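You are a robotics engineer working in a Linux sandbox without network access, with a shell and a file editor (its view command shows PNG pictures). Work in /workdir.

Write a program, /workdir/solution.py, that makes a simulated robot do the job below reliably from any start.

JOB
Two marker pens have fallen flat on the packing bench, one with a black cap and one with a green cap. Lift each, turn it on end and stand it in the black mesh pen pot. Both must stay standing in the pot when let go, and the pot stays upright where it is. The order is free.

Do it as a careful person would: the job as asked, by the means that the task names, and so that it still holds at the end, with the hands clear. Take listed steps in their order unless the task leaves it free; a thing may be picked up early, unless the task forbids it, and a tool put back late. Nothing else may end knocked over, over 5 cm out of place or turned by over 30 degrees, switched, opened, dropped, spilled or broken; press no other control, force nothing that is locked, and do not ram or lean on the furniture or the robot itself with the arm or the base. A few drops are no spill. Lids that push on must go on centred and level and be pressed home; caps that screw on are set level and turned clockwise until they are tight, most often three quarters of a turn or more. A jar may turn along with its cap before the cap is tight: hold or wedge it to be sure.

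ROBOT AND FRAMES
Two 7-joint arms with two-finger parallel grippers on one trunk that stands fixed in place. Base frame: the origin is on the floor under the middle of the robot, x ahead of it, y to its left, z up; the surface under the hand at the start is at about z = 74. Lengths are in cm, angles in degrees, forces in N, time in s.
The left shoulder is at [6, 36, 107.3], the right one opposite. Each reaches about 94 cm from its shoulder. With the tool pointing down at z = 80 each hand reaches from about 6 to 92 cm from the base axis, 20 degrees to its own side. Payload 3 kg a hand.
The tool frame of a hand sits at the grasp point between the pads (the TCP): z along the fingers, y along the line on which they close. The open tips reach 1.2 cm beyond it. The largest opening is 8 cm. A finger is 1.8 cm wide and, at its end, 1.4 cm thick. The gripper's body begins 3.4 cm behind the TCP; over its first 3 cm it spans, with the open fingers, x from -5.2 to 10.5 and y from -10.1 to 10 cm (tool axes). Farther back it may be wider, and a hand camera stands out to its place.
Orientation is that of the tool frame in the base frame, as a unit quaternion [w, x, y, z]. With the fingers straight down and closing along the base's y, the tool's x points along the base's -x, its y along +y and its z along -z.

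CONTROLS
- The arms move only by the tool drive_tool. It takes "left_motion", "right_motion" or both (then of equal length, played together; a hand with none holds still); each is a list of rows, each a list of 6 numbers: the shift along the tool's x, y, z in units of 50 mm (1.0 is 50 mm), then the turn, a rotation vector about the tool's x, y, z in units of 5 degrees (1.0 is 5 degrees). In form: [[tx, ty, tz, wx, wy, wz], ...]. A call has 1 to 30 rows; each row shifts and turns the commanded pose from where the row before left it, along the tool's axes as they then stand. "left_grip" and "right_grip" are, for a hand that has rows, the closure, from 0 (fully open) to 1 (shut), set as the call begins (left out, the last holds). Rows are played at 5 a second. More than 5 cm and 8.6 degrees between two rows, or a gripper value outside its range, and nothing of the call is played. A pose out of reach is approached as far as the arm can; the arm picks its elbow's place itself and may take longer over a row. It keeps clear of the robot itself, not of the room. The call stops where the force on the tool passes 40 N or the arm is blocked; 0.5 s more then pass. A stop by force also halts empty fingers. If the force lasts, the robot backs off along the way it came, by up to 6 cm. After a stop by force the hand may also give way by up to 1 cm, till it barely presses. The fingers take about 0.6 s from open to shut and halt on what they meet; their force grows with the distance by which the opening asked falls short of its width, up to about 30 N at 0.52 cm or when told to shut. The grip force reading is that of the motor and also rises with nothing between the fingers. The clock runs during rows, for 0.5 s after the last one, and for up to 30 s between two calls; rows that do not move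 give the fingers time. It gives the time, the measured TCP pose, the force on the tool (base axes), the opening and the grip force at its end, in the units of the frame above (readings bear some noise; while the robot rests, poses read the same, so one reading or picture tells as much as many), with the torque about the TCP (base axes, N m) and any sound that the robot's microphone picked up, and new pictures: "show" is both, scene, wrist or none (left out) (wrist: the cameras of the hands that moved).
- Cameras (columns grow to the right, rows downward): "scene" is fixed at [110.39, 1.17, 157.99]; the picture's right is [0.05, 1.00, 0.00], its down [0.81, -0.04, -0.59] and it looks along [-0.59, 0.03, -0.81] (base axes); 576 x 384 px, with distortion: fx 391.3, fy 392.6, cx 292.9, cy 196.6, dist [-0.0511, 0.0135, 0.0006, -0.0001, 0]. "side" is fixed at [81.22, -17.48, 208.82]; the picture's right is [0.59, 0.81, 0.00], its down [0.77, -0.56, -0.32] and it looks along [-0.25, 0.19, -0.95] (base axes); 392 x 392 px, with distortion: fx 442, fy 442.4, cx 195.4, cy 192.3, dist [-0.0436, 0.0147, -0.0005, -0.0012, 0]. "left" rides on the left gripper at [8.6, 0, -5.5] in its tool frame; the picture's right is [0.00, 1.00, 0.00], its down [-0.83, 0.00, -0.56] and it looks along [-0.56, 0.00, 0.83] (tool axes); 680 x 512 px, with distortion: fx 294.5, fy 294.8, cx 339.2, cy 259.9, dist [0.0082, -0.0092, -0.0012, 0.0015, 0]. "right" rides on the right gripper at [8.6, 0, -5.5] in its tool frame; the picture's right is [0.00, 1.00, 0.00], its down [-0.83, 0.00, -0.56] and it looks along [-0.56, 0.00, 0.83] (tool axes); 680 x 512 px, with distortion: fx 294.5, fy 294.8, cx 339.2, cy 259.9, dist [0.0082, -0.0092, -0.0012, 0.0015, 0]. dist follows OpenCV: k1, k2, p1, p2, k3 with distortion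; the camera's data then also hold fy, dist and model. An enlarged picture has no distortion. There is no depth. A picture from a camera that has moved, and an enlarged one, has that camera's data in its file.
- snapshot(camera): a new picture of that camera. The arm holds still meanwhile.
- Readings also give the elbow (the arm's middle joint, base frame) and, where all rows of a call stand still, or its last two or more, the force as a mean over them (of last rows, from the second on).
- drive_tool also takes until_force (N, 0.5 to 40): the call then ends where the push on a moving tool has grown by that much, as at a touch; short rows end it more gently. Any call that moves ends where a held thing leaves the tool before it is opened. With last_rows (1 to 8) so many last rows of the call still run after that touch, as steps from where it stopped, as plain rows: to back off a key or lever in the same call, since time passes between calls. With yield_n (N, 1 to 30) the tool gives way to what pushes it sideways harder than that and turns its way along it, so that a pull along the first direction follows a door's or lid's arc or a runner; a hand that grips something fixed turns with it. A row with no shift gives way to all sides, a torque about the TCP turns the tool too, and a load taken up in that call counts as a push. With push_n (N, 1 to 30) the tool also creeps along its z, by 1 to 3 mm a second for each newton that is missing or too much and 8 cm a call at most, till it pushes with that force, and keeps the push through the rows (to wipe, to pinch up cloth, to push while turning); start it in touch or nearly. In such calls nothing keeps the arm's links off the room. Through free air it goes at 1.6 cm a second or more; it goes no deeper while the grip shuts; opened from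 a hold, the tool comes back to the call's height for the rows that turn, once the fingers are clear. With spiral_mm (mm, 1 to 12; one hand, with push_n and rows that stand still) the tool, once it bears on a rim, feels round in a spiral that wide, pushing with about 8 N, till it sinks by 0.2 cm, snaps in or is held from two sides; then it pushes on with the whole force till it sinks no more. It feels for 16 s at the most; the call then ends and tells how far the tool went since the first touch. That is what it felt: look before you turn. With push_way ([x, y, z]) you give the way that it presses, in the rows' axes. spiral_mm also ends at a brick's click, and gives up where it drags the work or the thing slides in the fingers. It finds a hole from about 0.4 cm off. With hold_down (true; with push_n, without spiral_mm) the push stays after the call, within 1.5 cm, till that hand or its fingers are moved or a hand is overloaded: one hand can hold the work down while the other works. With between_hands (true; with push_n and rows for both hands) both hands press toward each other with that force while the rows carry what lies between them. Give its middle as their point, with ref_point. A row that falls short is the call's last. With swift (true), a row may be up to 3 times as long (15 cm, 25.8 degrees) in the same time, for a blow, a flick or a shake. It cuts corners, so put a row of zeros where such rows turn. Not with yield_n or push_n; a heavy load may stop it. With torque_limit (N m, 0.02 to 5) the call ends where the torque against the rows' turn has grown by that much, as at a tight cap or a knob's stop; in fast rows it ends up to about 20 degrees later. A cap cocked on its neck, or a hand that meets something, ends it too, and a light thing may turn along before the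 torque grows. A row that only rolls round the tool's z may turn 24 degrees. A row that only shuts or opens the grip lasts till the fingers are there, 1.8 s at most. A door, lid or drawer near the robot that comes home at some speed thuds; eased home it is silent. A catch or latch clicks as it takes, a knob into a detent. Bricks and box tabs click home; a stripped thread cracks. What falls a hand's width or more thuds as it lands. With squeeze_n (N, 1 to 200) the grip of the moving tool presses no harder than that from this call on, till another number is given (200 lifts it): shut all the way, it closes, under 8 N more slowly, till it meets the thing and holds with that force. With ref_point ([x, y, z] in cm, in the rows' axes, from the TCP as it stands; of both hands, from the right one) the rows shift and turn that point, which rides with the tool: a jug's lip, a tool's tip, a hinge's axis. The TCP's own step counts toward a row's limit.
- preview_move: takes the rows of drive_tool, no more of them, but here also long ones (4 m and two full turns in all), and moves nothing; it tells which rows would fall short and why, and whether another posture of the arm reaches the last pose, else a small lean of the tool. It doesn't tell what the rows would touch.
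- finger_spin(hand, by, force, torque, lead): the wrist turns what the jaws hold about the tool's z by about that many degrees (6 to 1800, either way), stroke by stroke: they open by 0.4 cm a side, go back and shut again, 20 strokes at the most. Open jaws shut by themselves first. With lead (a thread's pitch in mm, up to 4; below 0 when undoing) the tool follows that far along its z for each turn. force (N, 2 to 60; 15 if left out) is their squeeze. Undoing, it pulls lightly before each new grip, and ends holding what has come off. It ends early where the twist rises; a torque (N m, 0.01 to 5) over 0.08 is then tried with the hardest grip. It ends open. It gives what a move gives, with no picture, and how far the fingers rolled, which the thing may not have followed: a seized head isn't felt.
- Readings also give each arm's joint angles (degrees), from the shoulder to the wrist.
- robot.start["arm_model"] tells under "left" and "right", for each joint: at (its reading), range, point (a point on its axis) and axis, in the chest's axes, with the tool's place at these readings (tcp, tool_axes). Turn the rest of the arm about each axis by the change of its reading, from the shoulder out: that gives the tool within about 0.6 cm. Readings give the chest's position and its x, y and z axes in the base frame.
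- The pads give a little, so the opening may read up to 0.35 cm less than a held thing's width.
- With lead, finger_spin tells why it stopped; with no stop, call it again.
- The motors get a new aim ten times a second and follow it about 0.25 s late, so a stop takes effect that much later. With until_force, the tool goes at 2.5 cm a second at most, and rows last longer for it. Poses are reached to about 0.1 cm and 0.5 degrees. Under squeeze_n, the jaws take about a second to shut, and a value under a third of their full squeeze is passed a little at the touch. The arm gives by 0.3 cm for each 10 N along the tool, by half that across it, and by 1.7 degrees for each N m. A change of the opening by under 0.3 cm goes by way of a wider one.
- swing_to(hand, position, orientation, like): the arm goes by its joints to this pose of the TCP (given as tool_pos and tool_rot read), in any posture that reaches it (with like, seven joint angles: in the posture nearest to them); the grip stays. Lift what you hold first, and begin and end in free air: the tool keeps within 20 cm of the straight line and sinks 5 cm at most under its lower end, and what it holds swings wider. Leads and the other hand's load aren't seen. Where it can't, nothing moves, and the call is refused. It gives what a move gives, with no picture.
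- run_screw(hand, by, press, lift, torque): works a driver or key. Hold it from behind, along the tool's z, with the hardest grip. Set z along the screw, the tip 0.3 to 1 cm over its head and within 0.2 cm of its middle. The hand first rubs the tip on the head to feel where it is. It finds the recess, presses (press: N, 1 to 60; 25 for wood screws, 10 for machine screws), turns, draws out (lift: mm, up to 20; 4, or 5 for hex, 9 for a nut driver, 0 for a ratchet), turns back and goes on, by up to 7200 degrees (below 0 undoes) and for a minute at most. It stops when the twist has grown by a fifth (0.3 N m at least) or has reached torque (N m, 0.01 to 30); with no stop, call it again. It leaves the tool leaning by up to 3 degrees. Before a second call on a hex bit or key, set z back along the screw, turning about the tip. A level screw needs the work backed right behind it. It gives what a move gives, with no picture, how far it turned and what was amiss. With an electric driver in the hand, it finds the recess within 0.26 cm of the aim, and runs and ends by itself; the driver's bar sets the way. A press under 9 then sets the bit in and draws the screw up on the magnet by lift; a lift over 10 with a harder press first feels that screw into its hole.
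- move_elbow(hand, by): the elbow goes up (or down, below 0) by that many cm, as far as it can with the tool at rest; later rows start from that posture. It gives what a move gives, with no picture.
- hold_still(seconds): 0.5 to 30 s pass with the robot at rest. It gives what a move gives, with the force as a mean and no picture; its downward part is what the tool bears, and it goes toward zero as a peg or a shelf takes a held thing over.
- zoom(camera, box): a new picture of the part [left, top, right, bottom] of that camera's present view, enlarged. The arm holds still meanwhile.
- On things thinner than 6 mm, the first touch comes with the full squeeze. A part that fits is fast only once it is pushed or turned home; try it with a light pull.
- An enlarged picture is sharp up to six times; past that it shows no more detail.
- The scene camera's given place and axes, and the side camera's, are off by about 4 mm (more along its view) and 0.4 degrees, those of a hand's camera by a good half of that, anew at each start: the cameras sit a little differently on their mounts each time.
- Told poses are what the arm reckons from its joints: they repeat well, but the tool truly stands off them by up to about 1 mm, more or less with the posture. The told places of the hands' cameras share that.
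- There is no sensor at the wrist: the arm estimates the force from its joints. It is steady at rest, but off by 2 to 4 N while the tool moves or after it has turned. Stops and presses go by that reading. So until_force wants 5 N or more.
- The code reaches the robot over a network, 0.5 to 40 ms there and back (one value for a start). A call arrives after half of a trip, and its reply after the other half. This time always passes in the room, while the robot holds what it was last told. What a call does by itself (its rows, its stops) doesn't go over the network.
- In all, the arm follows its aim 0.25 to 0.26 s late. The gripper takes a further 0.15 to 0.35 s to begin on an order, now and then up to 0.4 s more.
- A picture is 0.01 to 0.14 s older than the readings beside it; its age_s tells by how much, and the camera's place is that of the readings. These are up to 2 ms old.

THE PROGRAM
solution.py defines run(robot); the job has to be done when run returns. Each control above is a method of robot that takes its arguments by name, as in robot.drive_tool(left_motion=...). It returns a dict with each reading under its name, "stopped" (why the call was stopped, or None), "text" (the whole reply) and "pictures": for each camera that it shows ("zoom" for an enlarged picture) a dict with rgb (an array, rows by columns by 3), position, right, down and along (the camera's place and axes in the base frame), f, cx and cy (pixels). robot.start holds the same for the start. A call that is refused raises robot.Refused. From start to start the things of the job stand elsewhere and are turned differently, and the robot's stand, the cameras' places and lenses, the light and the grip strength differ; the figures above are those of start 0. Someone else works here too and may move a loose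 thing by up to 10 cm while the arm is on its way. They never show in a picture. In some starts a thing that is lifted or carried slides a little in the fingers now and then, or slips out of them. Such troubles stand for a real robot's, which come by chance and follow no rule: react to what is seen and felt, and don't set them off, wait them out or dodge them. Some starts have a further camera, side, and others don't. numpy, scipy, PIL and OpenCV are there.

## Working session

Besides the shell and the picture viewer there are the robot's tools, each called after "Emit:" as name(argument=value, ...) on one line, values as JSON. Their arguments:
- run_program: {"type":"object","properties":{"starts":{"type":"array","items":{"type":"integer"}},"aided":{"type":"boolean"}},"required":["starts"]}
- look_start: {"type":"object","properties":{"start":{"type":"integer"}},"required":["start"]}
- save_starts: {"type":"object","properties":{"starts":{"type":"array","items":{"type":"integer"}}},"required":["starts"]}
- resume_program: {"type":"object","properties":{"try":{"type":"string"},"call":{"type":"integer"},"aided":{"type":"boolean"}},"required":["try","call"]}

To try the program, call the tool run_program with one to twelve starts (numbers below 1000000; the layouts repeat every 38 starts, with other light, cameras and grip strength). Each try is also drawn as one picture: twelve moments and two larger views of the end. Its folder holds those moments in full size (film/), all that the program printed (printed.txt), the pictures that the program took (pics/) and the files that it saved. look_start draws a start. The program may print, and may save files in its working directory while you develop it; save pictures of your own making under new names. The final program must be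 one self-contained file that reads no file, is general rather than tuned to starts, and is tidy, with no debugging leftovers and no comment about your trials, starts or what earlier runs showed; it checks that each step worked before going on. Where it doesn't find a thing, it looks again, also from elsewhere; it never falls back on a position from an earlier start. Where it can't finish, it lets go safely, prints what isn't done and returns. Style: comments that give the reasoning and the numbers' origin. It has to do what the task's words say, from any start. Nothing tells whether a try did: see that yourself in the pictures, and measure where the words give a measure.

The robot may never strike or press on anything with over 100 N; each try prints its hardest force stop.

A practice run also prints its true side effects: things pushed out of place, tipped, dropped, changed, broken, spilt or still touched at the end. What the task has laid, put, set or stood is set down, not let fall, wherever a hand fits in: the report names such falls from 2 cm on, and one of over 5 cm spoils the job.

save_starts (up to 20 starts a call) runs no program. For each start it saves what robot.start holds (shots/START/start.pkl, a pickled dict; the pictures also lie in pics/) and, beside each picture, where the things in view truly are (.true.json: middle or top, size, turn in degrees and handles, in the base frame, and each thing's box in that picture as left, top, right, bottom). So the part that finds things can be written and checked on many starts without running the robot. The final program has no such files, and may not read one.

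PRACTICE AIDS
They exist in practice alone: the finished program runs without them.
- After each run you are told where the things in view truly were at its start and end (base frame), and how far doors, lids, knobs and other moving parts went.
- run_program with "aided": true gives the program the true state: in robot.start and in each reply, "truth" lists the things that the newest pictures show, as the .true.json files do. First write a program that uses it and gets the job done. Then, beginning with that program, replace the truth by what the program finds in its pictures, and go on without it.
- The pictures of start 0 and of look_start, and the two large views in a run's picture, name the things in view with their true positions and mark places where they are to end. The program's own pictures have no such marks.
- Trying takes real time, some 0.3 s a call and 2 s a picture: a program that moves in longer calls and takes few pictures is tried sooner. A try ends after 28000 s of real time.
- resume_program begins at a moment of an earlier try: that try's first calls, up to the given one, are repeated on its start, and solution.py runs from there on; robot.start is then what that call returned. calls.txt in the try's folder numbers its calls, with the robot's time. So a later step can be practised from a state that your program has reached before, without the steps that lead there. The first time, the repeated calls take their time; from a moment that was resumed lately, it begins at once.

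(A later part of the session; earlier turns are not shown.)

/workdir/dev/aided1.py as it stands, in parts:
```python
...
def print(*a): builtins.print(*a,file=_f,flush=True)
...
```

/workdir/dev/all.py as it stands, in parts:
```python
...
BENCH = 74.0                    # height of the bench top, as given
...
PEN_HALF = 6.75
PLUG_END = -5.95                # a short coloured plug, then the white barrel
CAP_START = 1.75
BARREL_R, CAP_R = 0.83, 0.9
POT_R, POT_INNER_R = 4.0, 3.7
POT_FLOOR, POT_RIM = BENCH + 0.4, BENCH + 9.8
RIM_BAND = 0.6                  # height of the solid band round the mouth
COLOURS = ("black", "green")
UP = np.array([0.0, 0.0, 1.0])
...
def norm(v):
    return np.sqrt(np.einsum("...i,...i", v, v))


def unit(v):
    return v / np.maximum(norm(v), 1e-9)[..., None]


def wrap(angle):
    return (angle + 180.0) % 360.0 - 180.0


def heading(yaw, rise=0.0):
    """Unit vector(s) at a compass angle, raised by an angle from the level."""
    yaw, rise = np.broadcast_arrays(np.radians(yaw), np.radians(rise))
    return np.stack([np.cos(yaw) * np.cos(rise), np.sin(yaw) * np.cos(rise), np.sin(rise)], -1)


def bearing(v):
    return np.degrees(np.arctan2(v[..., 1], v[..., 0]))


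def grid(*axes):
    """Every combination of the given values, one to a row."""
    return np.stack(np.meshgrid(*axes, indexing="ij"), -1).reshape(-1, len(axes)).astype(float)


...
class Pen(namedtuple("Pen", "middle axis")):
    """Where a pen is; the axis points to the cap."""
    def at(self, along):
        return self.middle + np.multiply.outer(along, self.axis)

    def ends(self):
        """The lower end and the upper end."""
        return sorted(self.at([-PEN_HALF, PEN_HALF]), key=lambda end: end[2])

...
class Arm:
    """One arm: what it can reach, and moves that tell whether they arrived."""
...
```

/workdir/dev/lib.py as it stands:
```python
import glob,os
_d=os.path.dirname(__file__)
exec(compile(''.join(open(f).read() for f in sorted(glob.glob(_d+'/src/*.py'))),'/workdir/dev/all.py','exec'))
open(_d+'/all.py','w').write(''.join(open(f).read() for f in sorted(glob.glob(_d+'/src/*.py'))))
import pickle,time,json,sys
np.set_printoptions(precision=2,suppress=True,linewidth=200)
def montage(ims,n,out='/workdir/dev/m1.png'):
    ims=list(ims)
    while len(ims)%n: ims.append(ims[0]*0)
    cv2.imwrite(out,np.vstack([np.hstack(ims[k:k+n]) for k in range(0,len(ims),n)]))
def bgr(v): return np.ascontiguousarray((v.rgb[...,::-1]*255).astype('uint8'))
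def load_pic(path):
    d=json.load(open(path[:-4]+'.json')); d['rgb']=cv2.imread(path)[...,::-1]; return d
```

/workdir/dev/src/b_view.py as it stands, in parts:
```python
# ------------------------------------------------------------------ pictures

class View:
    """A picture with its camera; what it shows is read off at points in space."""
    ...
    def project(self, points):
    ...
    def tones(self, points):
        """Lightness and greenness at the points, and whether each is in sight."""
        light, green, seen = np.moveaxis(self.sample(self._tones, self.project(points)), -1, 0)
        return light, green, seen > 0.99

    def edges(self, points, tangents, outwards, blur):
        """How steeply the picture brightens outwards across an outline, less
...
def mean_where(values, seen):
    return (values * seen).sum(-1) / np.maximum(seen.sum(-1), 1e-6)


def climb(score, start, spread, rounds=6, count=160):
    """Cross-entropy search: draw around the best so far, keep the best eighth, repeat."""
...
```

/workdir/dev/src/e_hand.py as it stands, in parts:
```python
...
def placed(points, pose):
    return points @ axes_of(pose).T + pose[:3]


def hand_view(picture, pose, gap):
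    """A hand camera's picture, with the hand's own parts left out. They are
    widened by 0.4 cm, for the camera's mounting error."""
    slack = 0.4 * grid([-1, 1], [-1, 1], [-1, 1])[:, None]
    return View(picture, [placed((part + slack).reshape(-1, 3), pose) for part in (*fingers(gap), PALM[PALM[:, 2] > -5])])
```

View /workdir/dev/m1.png

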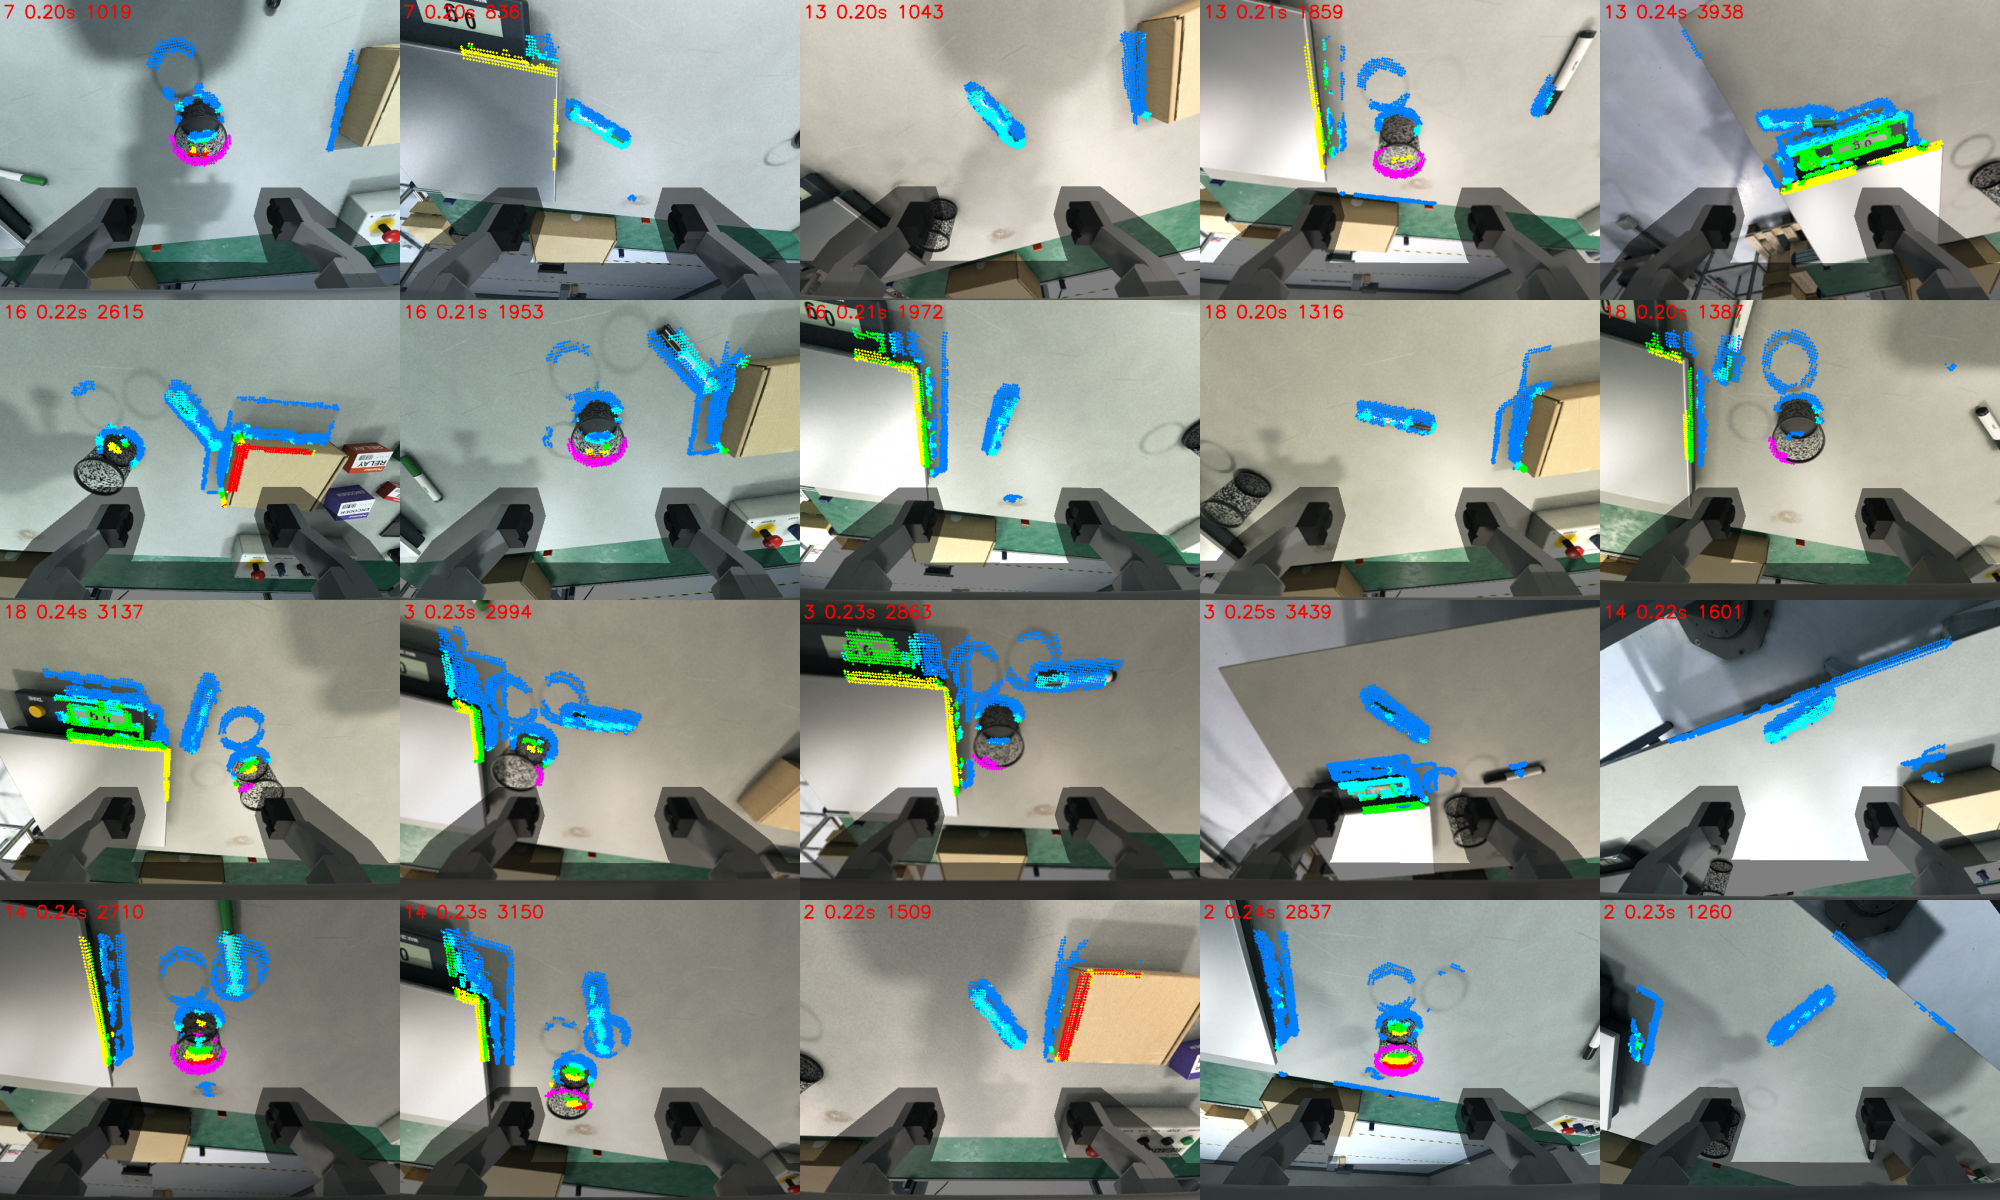

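```bash
cd /workdir/dev; cat > src/c_find.py <<'E'
# ------------------------------------------------------------- finding a pen

def pen_frame(view, middle, axis):
    """For pens seen from a camera: the way to the camera and the way across,
    both square to the axis, and the camera's distance from the axis."""
    to_eye = view.position - middle
    to_eye = to_eye - (to_eye * axis).sum(-1, keepdims=True) * axis
    facing = unit(to_eye)
    return facing, np.cross(axis, facing), np.maximum(norm(to_eye), 1.5)


def in_frame(coefficients, *directions):
    """Points or vectors given by their parts along three directions, for each of many frames."""
    return coefficients @ np.stack(directions, 1)


# Spots on and round a pen as (along, across, towards the camera). Those on it
# keep off the middle line, where the print and the highlight are.
PEN_SPOTS = {
    "barrel": grid([-5.3, -3.8, -0.5, 1.1], [-0.35, 0.35], [0.75]),
    "cap": grid([2.4, 4.2, 6.0], [-0.35, 0.35], [0.75]),
    "plug": grid([-6.35], [-0.3, 0.3], [0.75]),
    "round": np.r_[grid([2.8, 5.6, -6.3], [-2.1, 2.1], [0]), [[8.2, 0, 0], [-8.2, 0, 0]]],
}


def pen_pattern(view, middle, axis, colour):
    """How well each of many pens matches the picture's tones, up to 1: a dark
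    plug, a white barrel and a dark cap of the right colour, with room round them."""
    facing, across, _ = pen_frame(view, middle, axis)
    light, green, seen = {}, {}, {}
    for part, spots in PEN_SPOTS.items():
        light[part], green[part], seen[part] = view.tones(middle[:, None] + in_frame(spots, axis, across, facing))

    def share(part, difference, enough):
        return mean_where(np.clip(difference / enough, -1, 1), seen[part])

    white, ink = (mean_where(light[part], seen[part])[:, None] for part in ("barrel", "cap"))
    # Against the barrel, a green cap is greener by about 0.7 and a black one by 0.
    tint = green["cap"] - mean_where(green["barrel"], seen["barrel"])[:, None] - 0.22
    tests = np.array([share("barrel", light["barrel"] - ink, 0.8),
                      share("cap", white - light["cap"], 0.8),
                      share("plug", white - light["plug"], 0.5),
                      share("cap", tint if colour == "green" else -tint, 0.12),
                      0.5 + 0.5 * share("round", np.abs(light["round"] - ink) - 0.3, 0.3)])
    return (tests.mean(0) + tests.min(0)) / 2 * (seen["cap"].any(1) & seen["barrel"].any(1))


def pen_outline(view, middle, axis, blur):
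    """How sharply the picture shows each pen's flanks, colour changes and ends."""
    facing, across, distance = pen_frame(view, middle, axis)
    stations, hands = grid(np.linspace(-6.4, 5.4, 12), [-1, 1]).T
    radius = np.where(stations < CAP_START, BARREL_R, CAP_R)
    graze = radius / distance[:, None]      # from near by, the flanks seen lie short of the widest place
    outwards = in_frame(np.stack([0 * graze, hands * np.sqrt(1 - graze ** 2), graze], -1), axis, across, facing)
    points = middle[:, None] + stations[:, None] * axis[:, None] + radius[:, None] * outwards
    flanks = np.abs(view.edges(points, axis[:, None], outwards, blur))

    rings = []
    turns = np.radians([-45, -22, 0, 22, 45])[:, None]
    eye_along = ((view.position - middle) * axis).sum(-1)
    for station, radius, is_end in ((PLUG_END, BARREL_R, False), (CAP_START, BARREL_R, False),
                                    (-PEN_HALF, 0.75, True), (PEN_HALF, 0.5, True)):
        # Where an end's face is in sight, its far half forms the outline.
        half = np.where(is_end & (eye_along / station > 1), -1, 1)[:, None, None] * facing[:, None]
        points = (middle + station * axis)[:, None] + radius * (np.cos(turns) * half + np.sin(turns) * across[:, None])
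        rise = view.edges(points, np.cos(turns) * across[:, None] - np.sin(turns) * half,
                          -np.sign(station) * axis[:, None], blur)
        rings.append(np.abs(rise) if is_end else np.maximum(rise, 0))
    # The root lets many fair edges outweigh a few strong ones.
    return np.sqrt(np.concatenate([flanks, *rings], 1)).mean(1)


def fit_pen(views, colour, pen, spread, blurs=(3.0, 1.0), rests_on=None):
    """Refine a pen's place. The spread is how far off it may be: along, across
    and upwards in cm, then sideways and upwards in degrees. Returns the pen and
    how well the better half of the views bear it out."""
    level = unit(np.cross(pen.axis, views[-1].position - pen.middle if abs(pen.axis[2]) > 0.5 else UP))
    frame = np.array([pen.axis, level, np.cross(level, pen.axis)])

    def unpack(x):
        middle, axis = pen.middle + x[:, :3] @ frame, unit(pen.axis + np.radians(x[:, 3:]) @ frame[1:])
        if rests_on is not None:
            middle[:, 2] = rests_on + PEN_HALF * np.abs(axis[:, 2]) + BARREL_R * norm(axis[:, :2])
        return middle, axis

    def scores(x, blur):
        middle, axis = unpack(x)
        return np.array([pen_outline(view, middle, axis, blur) + 0.5 * pen_pattern(view, middle, axis, colour)
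                         for view in views])

    best, spread = np.zeros(5), np.array(spread, float)
    for blur in blurs:
        best = climb(lambda x: scores(x, blur).mean(0), best, spread)
        spread = spread * 0.4
    middle, axis = unpack(best[None])
    return Pen(middle[0], axis[0]), np.sort(scores(best[None], blurs[-1])[:, 0])[len(views) // 2:].mean()


def search_pen(views, colour, places, axes, wanted):
    """The likeliest few pens whose cap begins at one of the places and points along one of the axes."""
    # Where white barrel meets dark cap there is a strong step in lightness.
    step = 0
    for view in views:
        light, _, seen = view.tones(places[:, None] + grid([-0.6, 0, 0.6], [-0.6, 0, 0.6]) @ view.axes[:2])
        step = step + (np.ptp(light, axis=1) > 0.6) * seen.all(1) - 0.4 * seen.all(1)
    places = places[step > 0]
    middle = (places[:, None] - CAP_START * axes).reshape(-1, 3).astype(np.float32)
    axis = np.tile(axes.astype(np.float32), (len(places), 1))
    above_bench = middle[:, 2] - PEN_HALF * np.abs(axis[:, 2]) > BENCH - 0.3
    middle, axis = middle[above_bench], axis[above_bench]

    # Six spots down the pen weed out nearly all; the rest get the full pattern.
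    rough = np.zeros(len(middle))
    for view in views:
        skin = middle + 0.7 * unit(view.position - middle).astype(np.float32)
        light, _, seen = view.tones(skin + np.float32([-6.4, 2.7, 5.6, -5.0, -2.2, 0.8])[:, None, None] * axis)
        white = light[3:].min(0)
        rough += np.clip(white - light[1:3].max(0), 0, 0.8) * (1 + np.clip(white - light[0], 0, 0.5)) * seen.all(0)
    top = np.argsort(-rough)[:20000]
    middle, axis = middle[top], axis[top]
    score = sum(np.maximum(pen_pattern(view, middle, axis, colour), 0) ** 3 for view in views)
    found = []
    while len(found) < wanted and np.any(score > 0.1):
        found.append(Pen(middle[score.argmax()].astype(float), axis[score.argmax()].astype(float)))
        score[norm(middle - found[-1].middle) + PEN_HALF * norm(axis - found[-1].axis) < 4] = 0
    return found


# ----------------------------------------------------------- finding the pot

def pot_pattern(view, centres):
    """How well a pot at each place matches the picture's tones, up to 1: a dark
    rim round a lighter mouth, over a dark floor, with lighter ground on both sides."""
    centres = np.c_[centres, np.zeros(len(centres))]
    near = unit((view.position - centres) * [1, 1, 0])

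    def ring(radius, z, turns):
        """Lightness round the pot; turn 0 is nearest to the camera."""
        spots = radius * heading(turns) + z * UP
        return view.tones(centres[:, None] + in_frame(spots, near, np.cross(UP, near), UP + 0 * near))[::2]

    def darker(inner, outer, enough):
        seen = inner[1] & outer[1]
        return mean_where(np.clip((outer[0] - inner[0]) / enough, -1, 1), seen) * (seen.mean(1) > 0.4)

    far, front = np.linspace(80, 280, 11), np.linspace(-90, 90, 7)
    rim = ring(3.85, POT_RIM - 0.2, far)
    tests = np.array([darker(rim, ring(4.9, POT_RIM + 0.3, far), 0.6),
                      darker(rim, ring(2.7, POT_RIM - 0.7, far), 0.3),
                      darker(ring(3.0, POT_FLOOR, front), ring(5.2, BENCH, front), 0.6)])
    return (tests.mean(0) + tests.min(0)) / 2


def pot_outline(view, centres, blur):
    """How sharply the picture shows the edges of the rim and the foot of a pot at each place."""
    centres = np.c_[centres, np.zeros(len(centres))]
    near = bearing(view.position - centres.mean(0))
    far, front = np.linspace(80, 280, 24), np.linspace(-70, 70, 12)
    rises = []
    for radius, z, turns, outwards in ((POT_R, POT_RIM - 0.1, far, 1),
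                                       (POT_INNER_R, POT_RIM - RIM_BAND, far[3:-3:2], -1),
                                       (POT_INNER_R, POT_RIM - 0.1, front, -1),
                                       (POT_R, POT_RIM - RIM_BAND, front, 1),
                                       (POT_R - 0.1, BENCH + 0.1, front, 1)):
        spokes = heading(near + turns)
        rises.append(view.edges(centres[:, None] + radius * spokes + z * UP, np.cross(UP, spokes), outwards * spokes, blur))
    return np.sqrt(np.maximum(np.concatenate(rises, 1), 0)).mean(1)


def fit_pot(views, centre, spread, blurs=(3.0, 1.0)):
    """Refine the pot's place; also returns how sharply the views show it there."""
    def score(centres, blur):
        return np.mean([pot_outline(view, centres, blur) for view in views], 0)

    for blur in blurs:
        centre = climb(lambda x: score(x, blur), centre, [spread, spread], rounds=4, count=64)
        spread *= 0.4
    return centre, score(centre[None], blurs[-1])[0]


def search_pot(views, places, wanted):
    """The likeliest few of the places, with their scores."""
    score = sum(np.maximum(pot_pattern(view, places), 0) ** 3 for view in views)
    found = []
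    while len(found) < wanted and np.any(score > 0.05):
        found.append((places[score.argmax()], score.max()))
        score[norm(places - found[-1][0]) < 5] = 0
    return found


E
cat >> lib.py <<'E'
def draw_pen(im,v,pen,col=(0,0,255)):
    f,a,d=pen_frame(v,pen.middle[None],pen.axis[None]); t=np.radians(np.linspace(-90,90,13))[:,None]
    P=[]
    for s,r in((-6.75,.75),(PLUG_END,BARREL_R),(CAP_START,BARREL_R),(5.4,CAP_R),(6.75,.5)):
        p=pen.at(s)+r*(np.cos(t)*f+np.sin(t)*a); P.append(p)
        cv2.polylines(im,[(v.project(p)*16).astype('i')],False,col,1,cv2.LINE_AA,4)
    for k in(0,-1): cv2.polylines(im,[(v.project(np.array(P)[:,k])*16).astype('i')],False,col,1,cv2.LINE_AA,4)
def draw_pot(im,v,c,col=(0,255,255)):
    for r,z in((POT_R,POT_RIM),(POT_INNER_R,POT_RIM-RIM_BAND),(3.9,74.1)):
        cv2.polylines(im,[(v.project(np.r_[c[:2],z]+r*heading(np.arange(0,360,10)))*16).astype('i')],True,col,1,cv2.LINE_AA,4)
def true_pens(truth):
    return dict(zip(COLOURS,[Pen(np.array(t['centre']),heading(t['yaw'])) for t in truth if t['name']=='marker pen']))
def true_pot(truth): return np.array([t for t in truth if t['name']=='pot of pens'][0]['top'][:2])
E
cat > t_fit.py <<'E'
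from lib import *
for s in (7,13,16,18,3,14,2,9):
    for k,(t,truth,pics) in enumerate(pickle.load(open(f'/workdir/runs/006_start{s}/survey.pkl','rb'))):
        V=[hand_view(*x) for x in pics]; o=[]; t0=time.time()
        for v in V:
            if k==1: c,q=fit_pot([v],true_pot(truth),1); o.append(f'{c-true_pot(truth)} {q:.2f} {pot_pattern(v,c[None])[0]:.2f}')
            else:
                col=COLOURS[k//2]; T=true_pens(truth)[col]
                p,q=fit_pen([v],col,T,[.6,.6,0,4,0],rests_on=74.05); o.append(f'{(p.middle-T.middle)[:2]} {q:.2f} {wrap(bearing(p.axis)-bearing(T.axis)):4.1f}')
        print(s,k,' | '.join(o),f'{(time.time()-t0)/4:.2f}s',[round(x[0]['age_s'],2) for x in pics][:1])
E
python3 t_fit.py
```

```text
7 0 [-0.05  0.15] 1.06 -0.0 | [-0.04  0.13] 1.10  0.3 | [0.01 0.18] 1.09  0.4 | [-0.05  0.16] 1.10  0.3 0.06s [0.05]
7 1 [-0.19  0.14] 0.47 1.00 | [-0.15  0.1 ] 0.46 1.00 | [-0.03  0.12] 0.45 1.00 | [-0.11  0.16] 0.45 0.92 0.03s [0.02]
7 2 [-0.45 -0.06] 0.97  1.4 | [-0.49  0.03] 0.97  1.5 | [-0.36 -0.04] 0.96 -0.6 | [-0.41 -0.04] 0.96  1.3 0.06s [0.02]
13 0 [-0.16  0.13] 1.06  0.4 | [-0.13  0.12] 1.07  0.5 | [-0.15  0.06] 1.05  0.2 | [-0.14  0.09] 1.08  0.5 0.05s [0.03]
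13 1 [0.14 0.06] 0.50 0.94 | [0.18 0.23] 0.44 0.98 | [0.11 0.04] 0.44 0.95 | [0.06 0.03] 0.45 0.97 0.03s [0.03]
13 2 [-0.06  0.09] 0.92  0.8 | [0.09 0.11] 0.91  1.1 | [-0.05  0.08] 0.94  1.1 | [-0.03  0.06] 0.95  0.9 0.05s [0.04]
16 0 [ 0.22 -0.33] 1.05  0.5 | [ 0.19 -0.24] 1.03 -0.2 | [ 0.25 -0.32] 1.10  0.3 | [ 0.3  -0.27] 1.08 -0.0 0.05s [0.02]
16 1 [-0.   -0.13] 0.45 0.96 | [ 0.16 -0.13] 0.40 1.00 | [ 0.16 -0.25] 0.42 0.99 | [ 0.22 -0.26] 0.38 0.99 0.03s [0.03]
16 2 [-0.06 -0.04] 0.95 -0.7 | [ 0.04 -0.01] 0.98 -1.8 | [0.01 0.02] 0.99 -0.2 | [-0.01 -0.01] 0.97 -0.4 0.05s [0.04]
18 0 [-0.13 -0.07] 1.04  0.0 | [-0.11 -0.02] 0.99  1.3 | [-0.09 -0.16] 1.10 -0.7 | [-0.19 -0.1 ] 1.06 -0.0 0.05s [0.1]
18 1 [-0.26 -0.17] 0.51 0.95 | [ 0.05 -0.1 ] 0.45 0.95 | [-0.14 -0.09] 0.46 0.95 | [-0.28 -0.24] 0.47 1.00 0.03s [0.1]
18 2 [-0.05  0.05] 1.00  1.2 | [ 0.11 -0.08] 1.03 -0.7 | [0.03 0.09] 1.03  0.3 | [0.06 0.02] 1.02  0.7 0.05s [0.08]
3 0 [ 0.19 -0.05] 0.96 -0.5 | [ 0.19 -0.11] 0.97 -1.3 | [0.12 0.09] 0.95 -0.7 | [ 0.17 -0.01] 0.96 -0.4 0.05s [0.1]
3 1 [-0.27 -0.01] 0.46 0.92 | [-0.19 -0.21] 0.44 0.94 | [-0.09 -0.03] 0.38 0.85 | [-0.1   0.08] 0.42 0.91 0.03s [0.11]
3 2 [ 0.03 -0.18] 0.91 -0.6 | [ 0.28 -0.24] 0.94 -0.6 | [ 0.23 -0.03] 0.95  0.2 | [ 0.09 -0.14] 0.92  0.3 0.05s [0.09]
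14 0 [-0.11 -0.24] 1.00  1.2 | [-0.15 -0.22] 1.01  1.8 | [-0.1  -0.25] 0.96  2.6 | [-0.11 -0.24] 1.00  1.4 0.05s [0.03]
14 1 [-0.11 -0.15] 0.51 0.92 | [-0.05 -0.13] 0.46 0.90 | [-0.05 -0.07] 0.43 1.00 | [-0.08 -0.2 ] 0.44 0.98 0.03s [0.03]
14 2 [ 0.09 -0.42] 0.85 -1.4 | [ 0.04 -0.34] 0.92 -1.3 | [ 0.02 -0.27] 0.94 -0.1 | [ 0.08 -0.33] 0.91 -1.4 0.05s [0.03]
2 0 [0.06 0.13] 1.03 -1.5 | [0.03 0.13] 1.04 -0.9 | [0.   0.19] 1.06 -0.4 | [0.05 0.2 ] 1.05 -0.6 0.05s [0.03]
2 1 [-0.63 -0.47] 0.61 0.86 | [-0.39 -0.5 ] 0.57 0.82 | [-0.42 -0.28] 0.58 1.00 | [-0.55 -0.4 ] 0.59 0.95 0.03s [0.03]
2 2 [-0.11 -0.38] 1.05 -0.4 | [ 0.08 -0.4 ] 1.06 -0.1 | [ 0.06 -0.19] 1.08  0.3 | [ 0.02 -0.31] 1.07  0.1 0.05s [0.02]
9 0 [-0.1  -0.14] 1.01 -0.5 | [-0.06 -0.23] 0.98 -0.8 | [-0.01 -0.13] 1.02  0.2 | [-0.11 -0.13] 1.00  0.3 0.05s [0.05]
9 1 [-0.15 -0.11] 0.60 0.98 | [-0.09 -0.16] 0.56 0.97 | [-0.15 -0.03] 0.52 0.88 | [-0.13 -0.13] 0.56 1.00 0.03s [0.05]
9 2 [0.14 0.26] 0.93  1.1 | [0.27 0.16] 0.94  0.5 | [0.25 0.25] 0.94  0.4 | [0.21 0.2 ] 0.95  0.8 0.05s [0.06]
```

```bash
cd /workdir/dev; cat > t_pad.py <<'E'
from lib import *
class R: pass
PAD=np.array([[[.88,0,1.2],[.88,1.4,1.2]],[[.88,.96,1.2],[.88,.96,-.63]],[[.88,.96,-.63],[.88,.2,-.63]],[[.88,.9,-.63],[-.88,.9,-.63]],[[-.88,.9,-.63],[-.88,0,-.63]],[[-.88,0,-.63],[-.88,0,0]],[[.88,1.4,1.2],[.88,1.4,-.5]]])
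def pad_pts(pose,gap):
    S=PAD+[0,gap/2,0]; S=placed(np.r_[S,S*[1,-1,1]],pose)
    t=np.linspace(.15,.85,5)[:,None,None]
    P=(S[:,0]*(1-t)+S[:,1]*t).reshape(-1,3); T=np.tile(unit(S[:,1]-S[:,0]),(5,1)); return S,P,T
ims=[];O=[]
for s in range(20):
    r=R(); r.start=pickle.load(open(f'../shots/{s}/start.pkl','rb'))
    for h in('left','right'):
        a=Arm(r,h); v=View(r.start['pictures'][h]); S,P,T=pad_pts(a.pose,a.gap)
        N=np.cross(T,v.axes[2]); x=np.zeros(3)
        f=lambda x,b: np.sqrt(np.abs(v.edges(P-x[:,None],T,N,b))).mean(1)
        G=grid(*[np.arange(-.7,.71,.07)]*2,np.arange(-.8,.81,.2))@v.axes
        x=G[f(G,1.5).argmax()]
        x=climb(lambda x:f(x,1.0),x,[.08]*3)
        pot=true_pot(json.load(open(f'../shots/{s}/pics/000_scene.true.json'))['things'])
        e=[np.nan]*4
        hv=hand_view(r.start['pictures'][h],a.pose,a.gap)
        if pot_pattern(hv,pot[None])[0]>.3 and norm(pot-v.position[:2])<45:
            e0=fit_pot([hv],pot,1)[0]-pot; hv.position=hv.position+x; e=np.r_[e0,fit_pot([hv],pot,1)[0]-pot]
        O.append(np.r_[v.axes@x,f(x[None],1.0),e])
        if h=='right' and s<8:
            im=bgr(v); im=(255*(im/255)**.6).astype('uint8'); K=5
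            im=cv2.resize(im,None,fx=K,fy=K,interpolation=cv2.INTER_CUBIC)
            for p in v.project(P-x): cv2.circle(im,tuple(((p+.5)*K).astype(int)),2,(0,0,255),-1)
            ims.append(im[325*K:435*K,155*K:240*K])
O=np.array(O); print(O[:,3].round(2)); print(np.nanmean(O,0),np.nanstd(O,0),np.nanmax(abs(O),0)); montage(ims[:8:2],4)
E
python3 t_pad.py
```

```text
[0.43 0.38 0.41 0.49 0.45 0.46 0.44 0.42 0.44 0.46 0.45 0.41 0.47 0.4  0.4  0.38 0.45 0.42 0.42 0.38 0.46 0.47 0.46 0.42 0.44 0.46 0.46 0.41 0.49 0.46 0.47 0.47 0.46 0.48 0.48 0.45 0.38 0.48 0.38
 0.45]
[ 0.02  0.04 -0.11  0.44 -0.11 -0.13 -0.01 -0.07] [0.1  0.12 0.27 0.03 0.27 0.23 0.12 0.15] [0.23 0.25 0.69 0.49 0.45 0.53 0.24 0.27]
```

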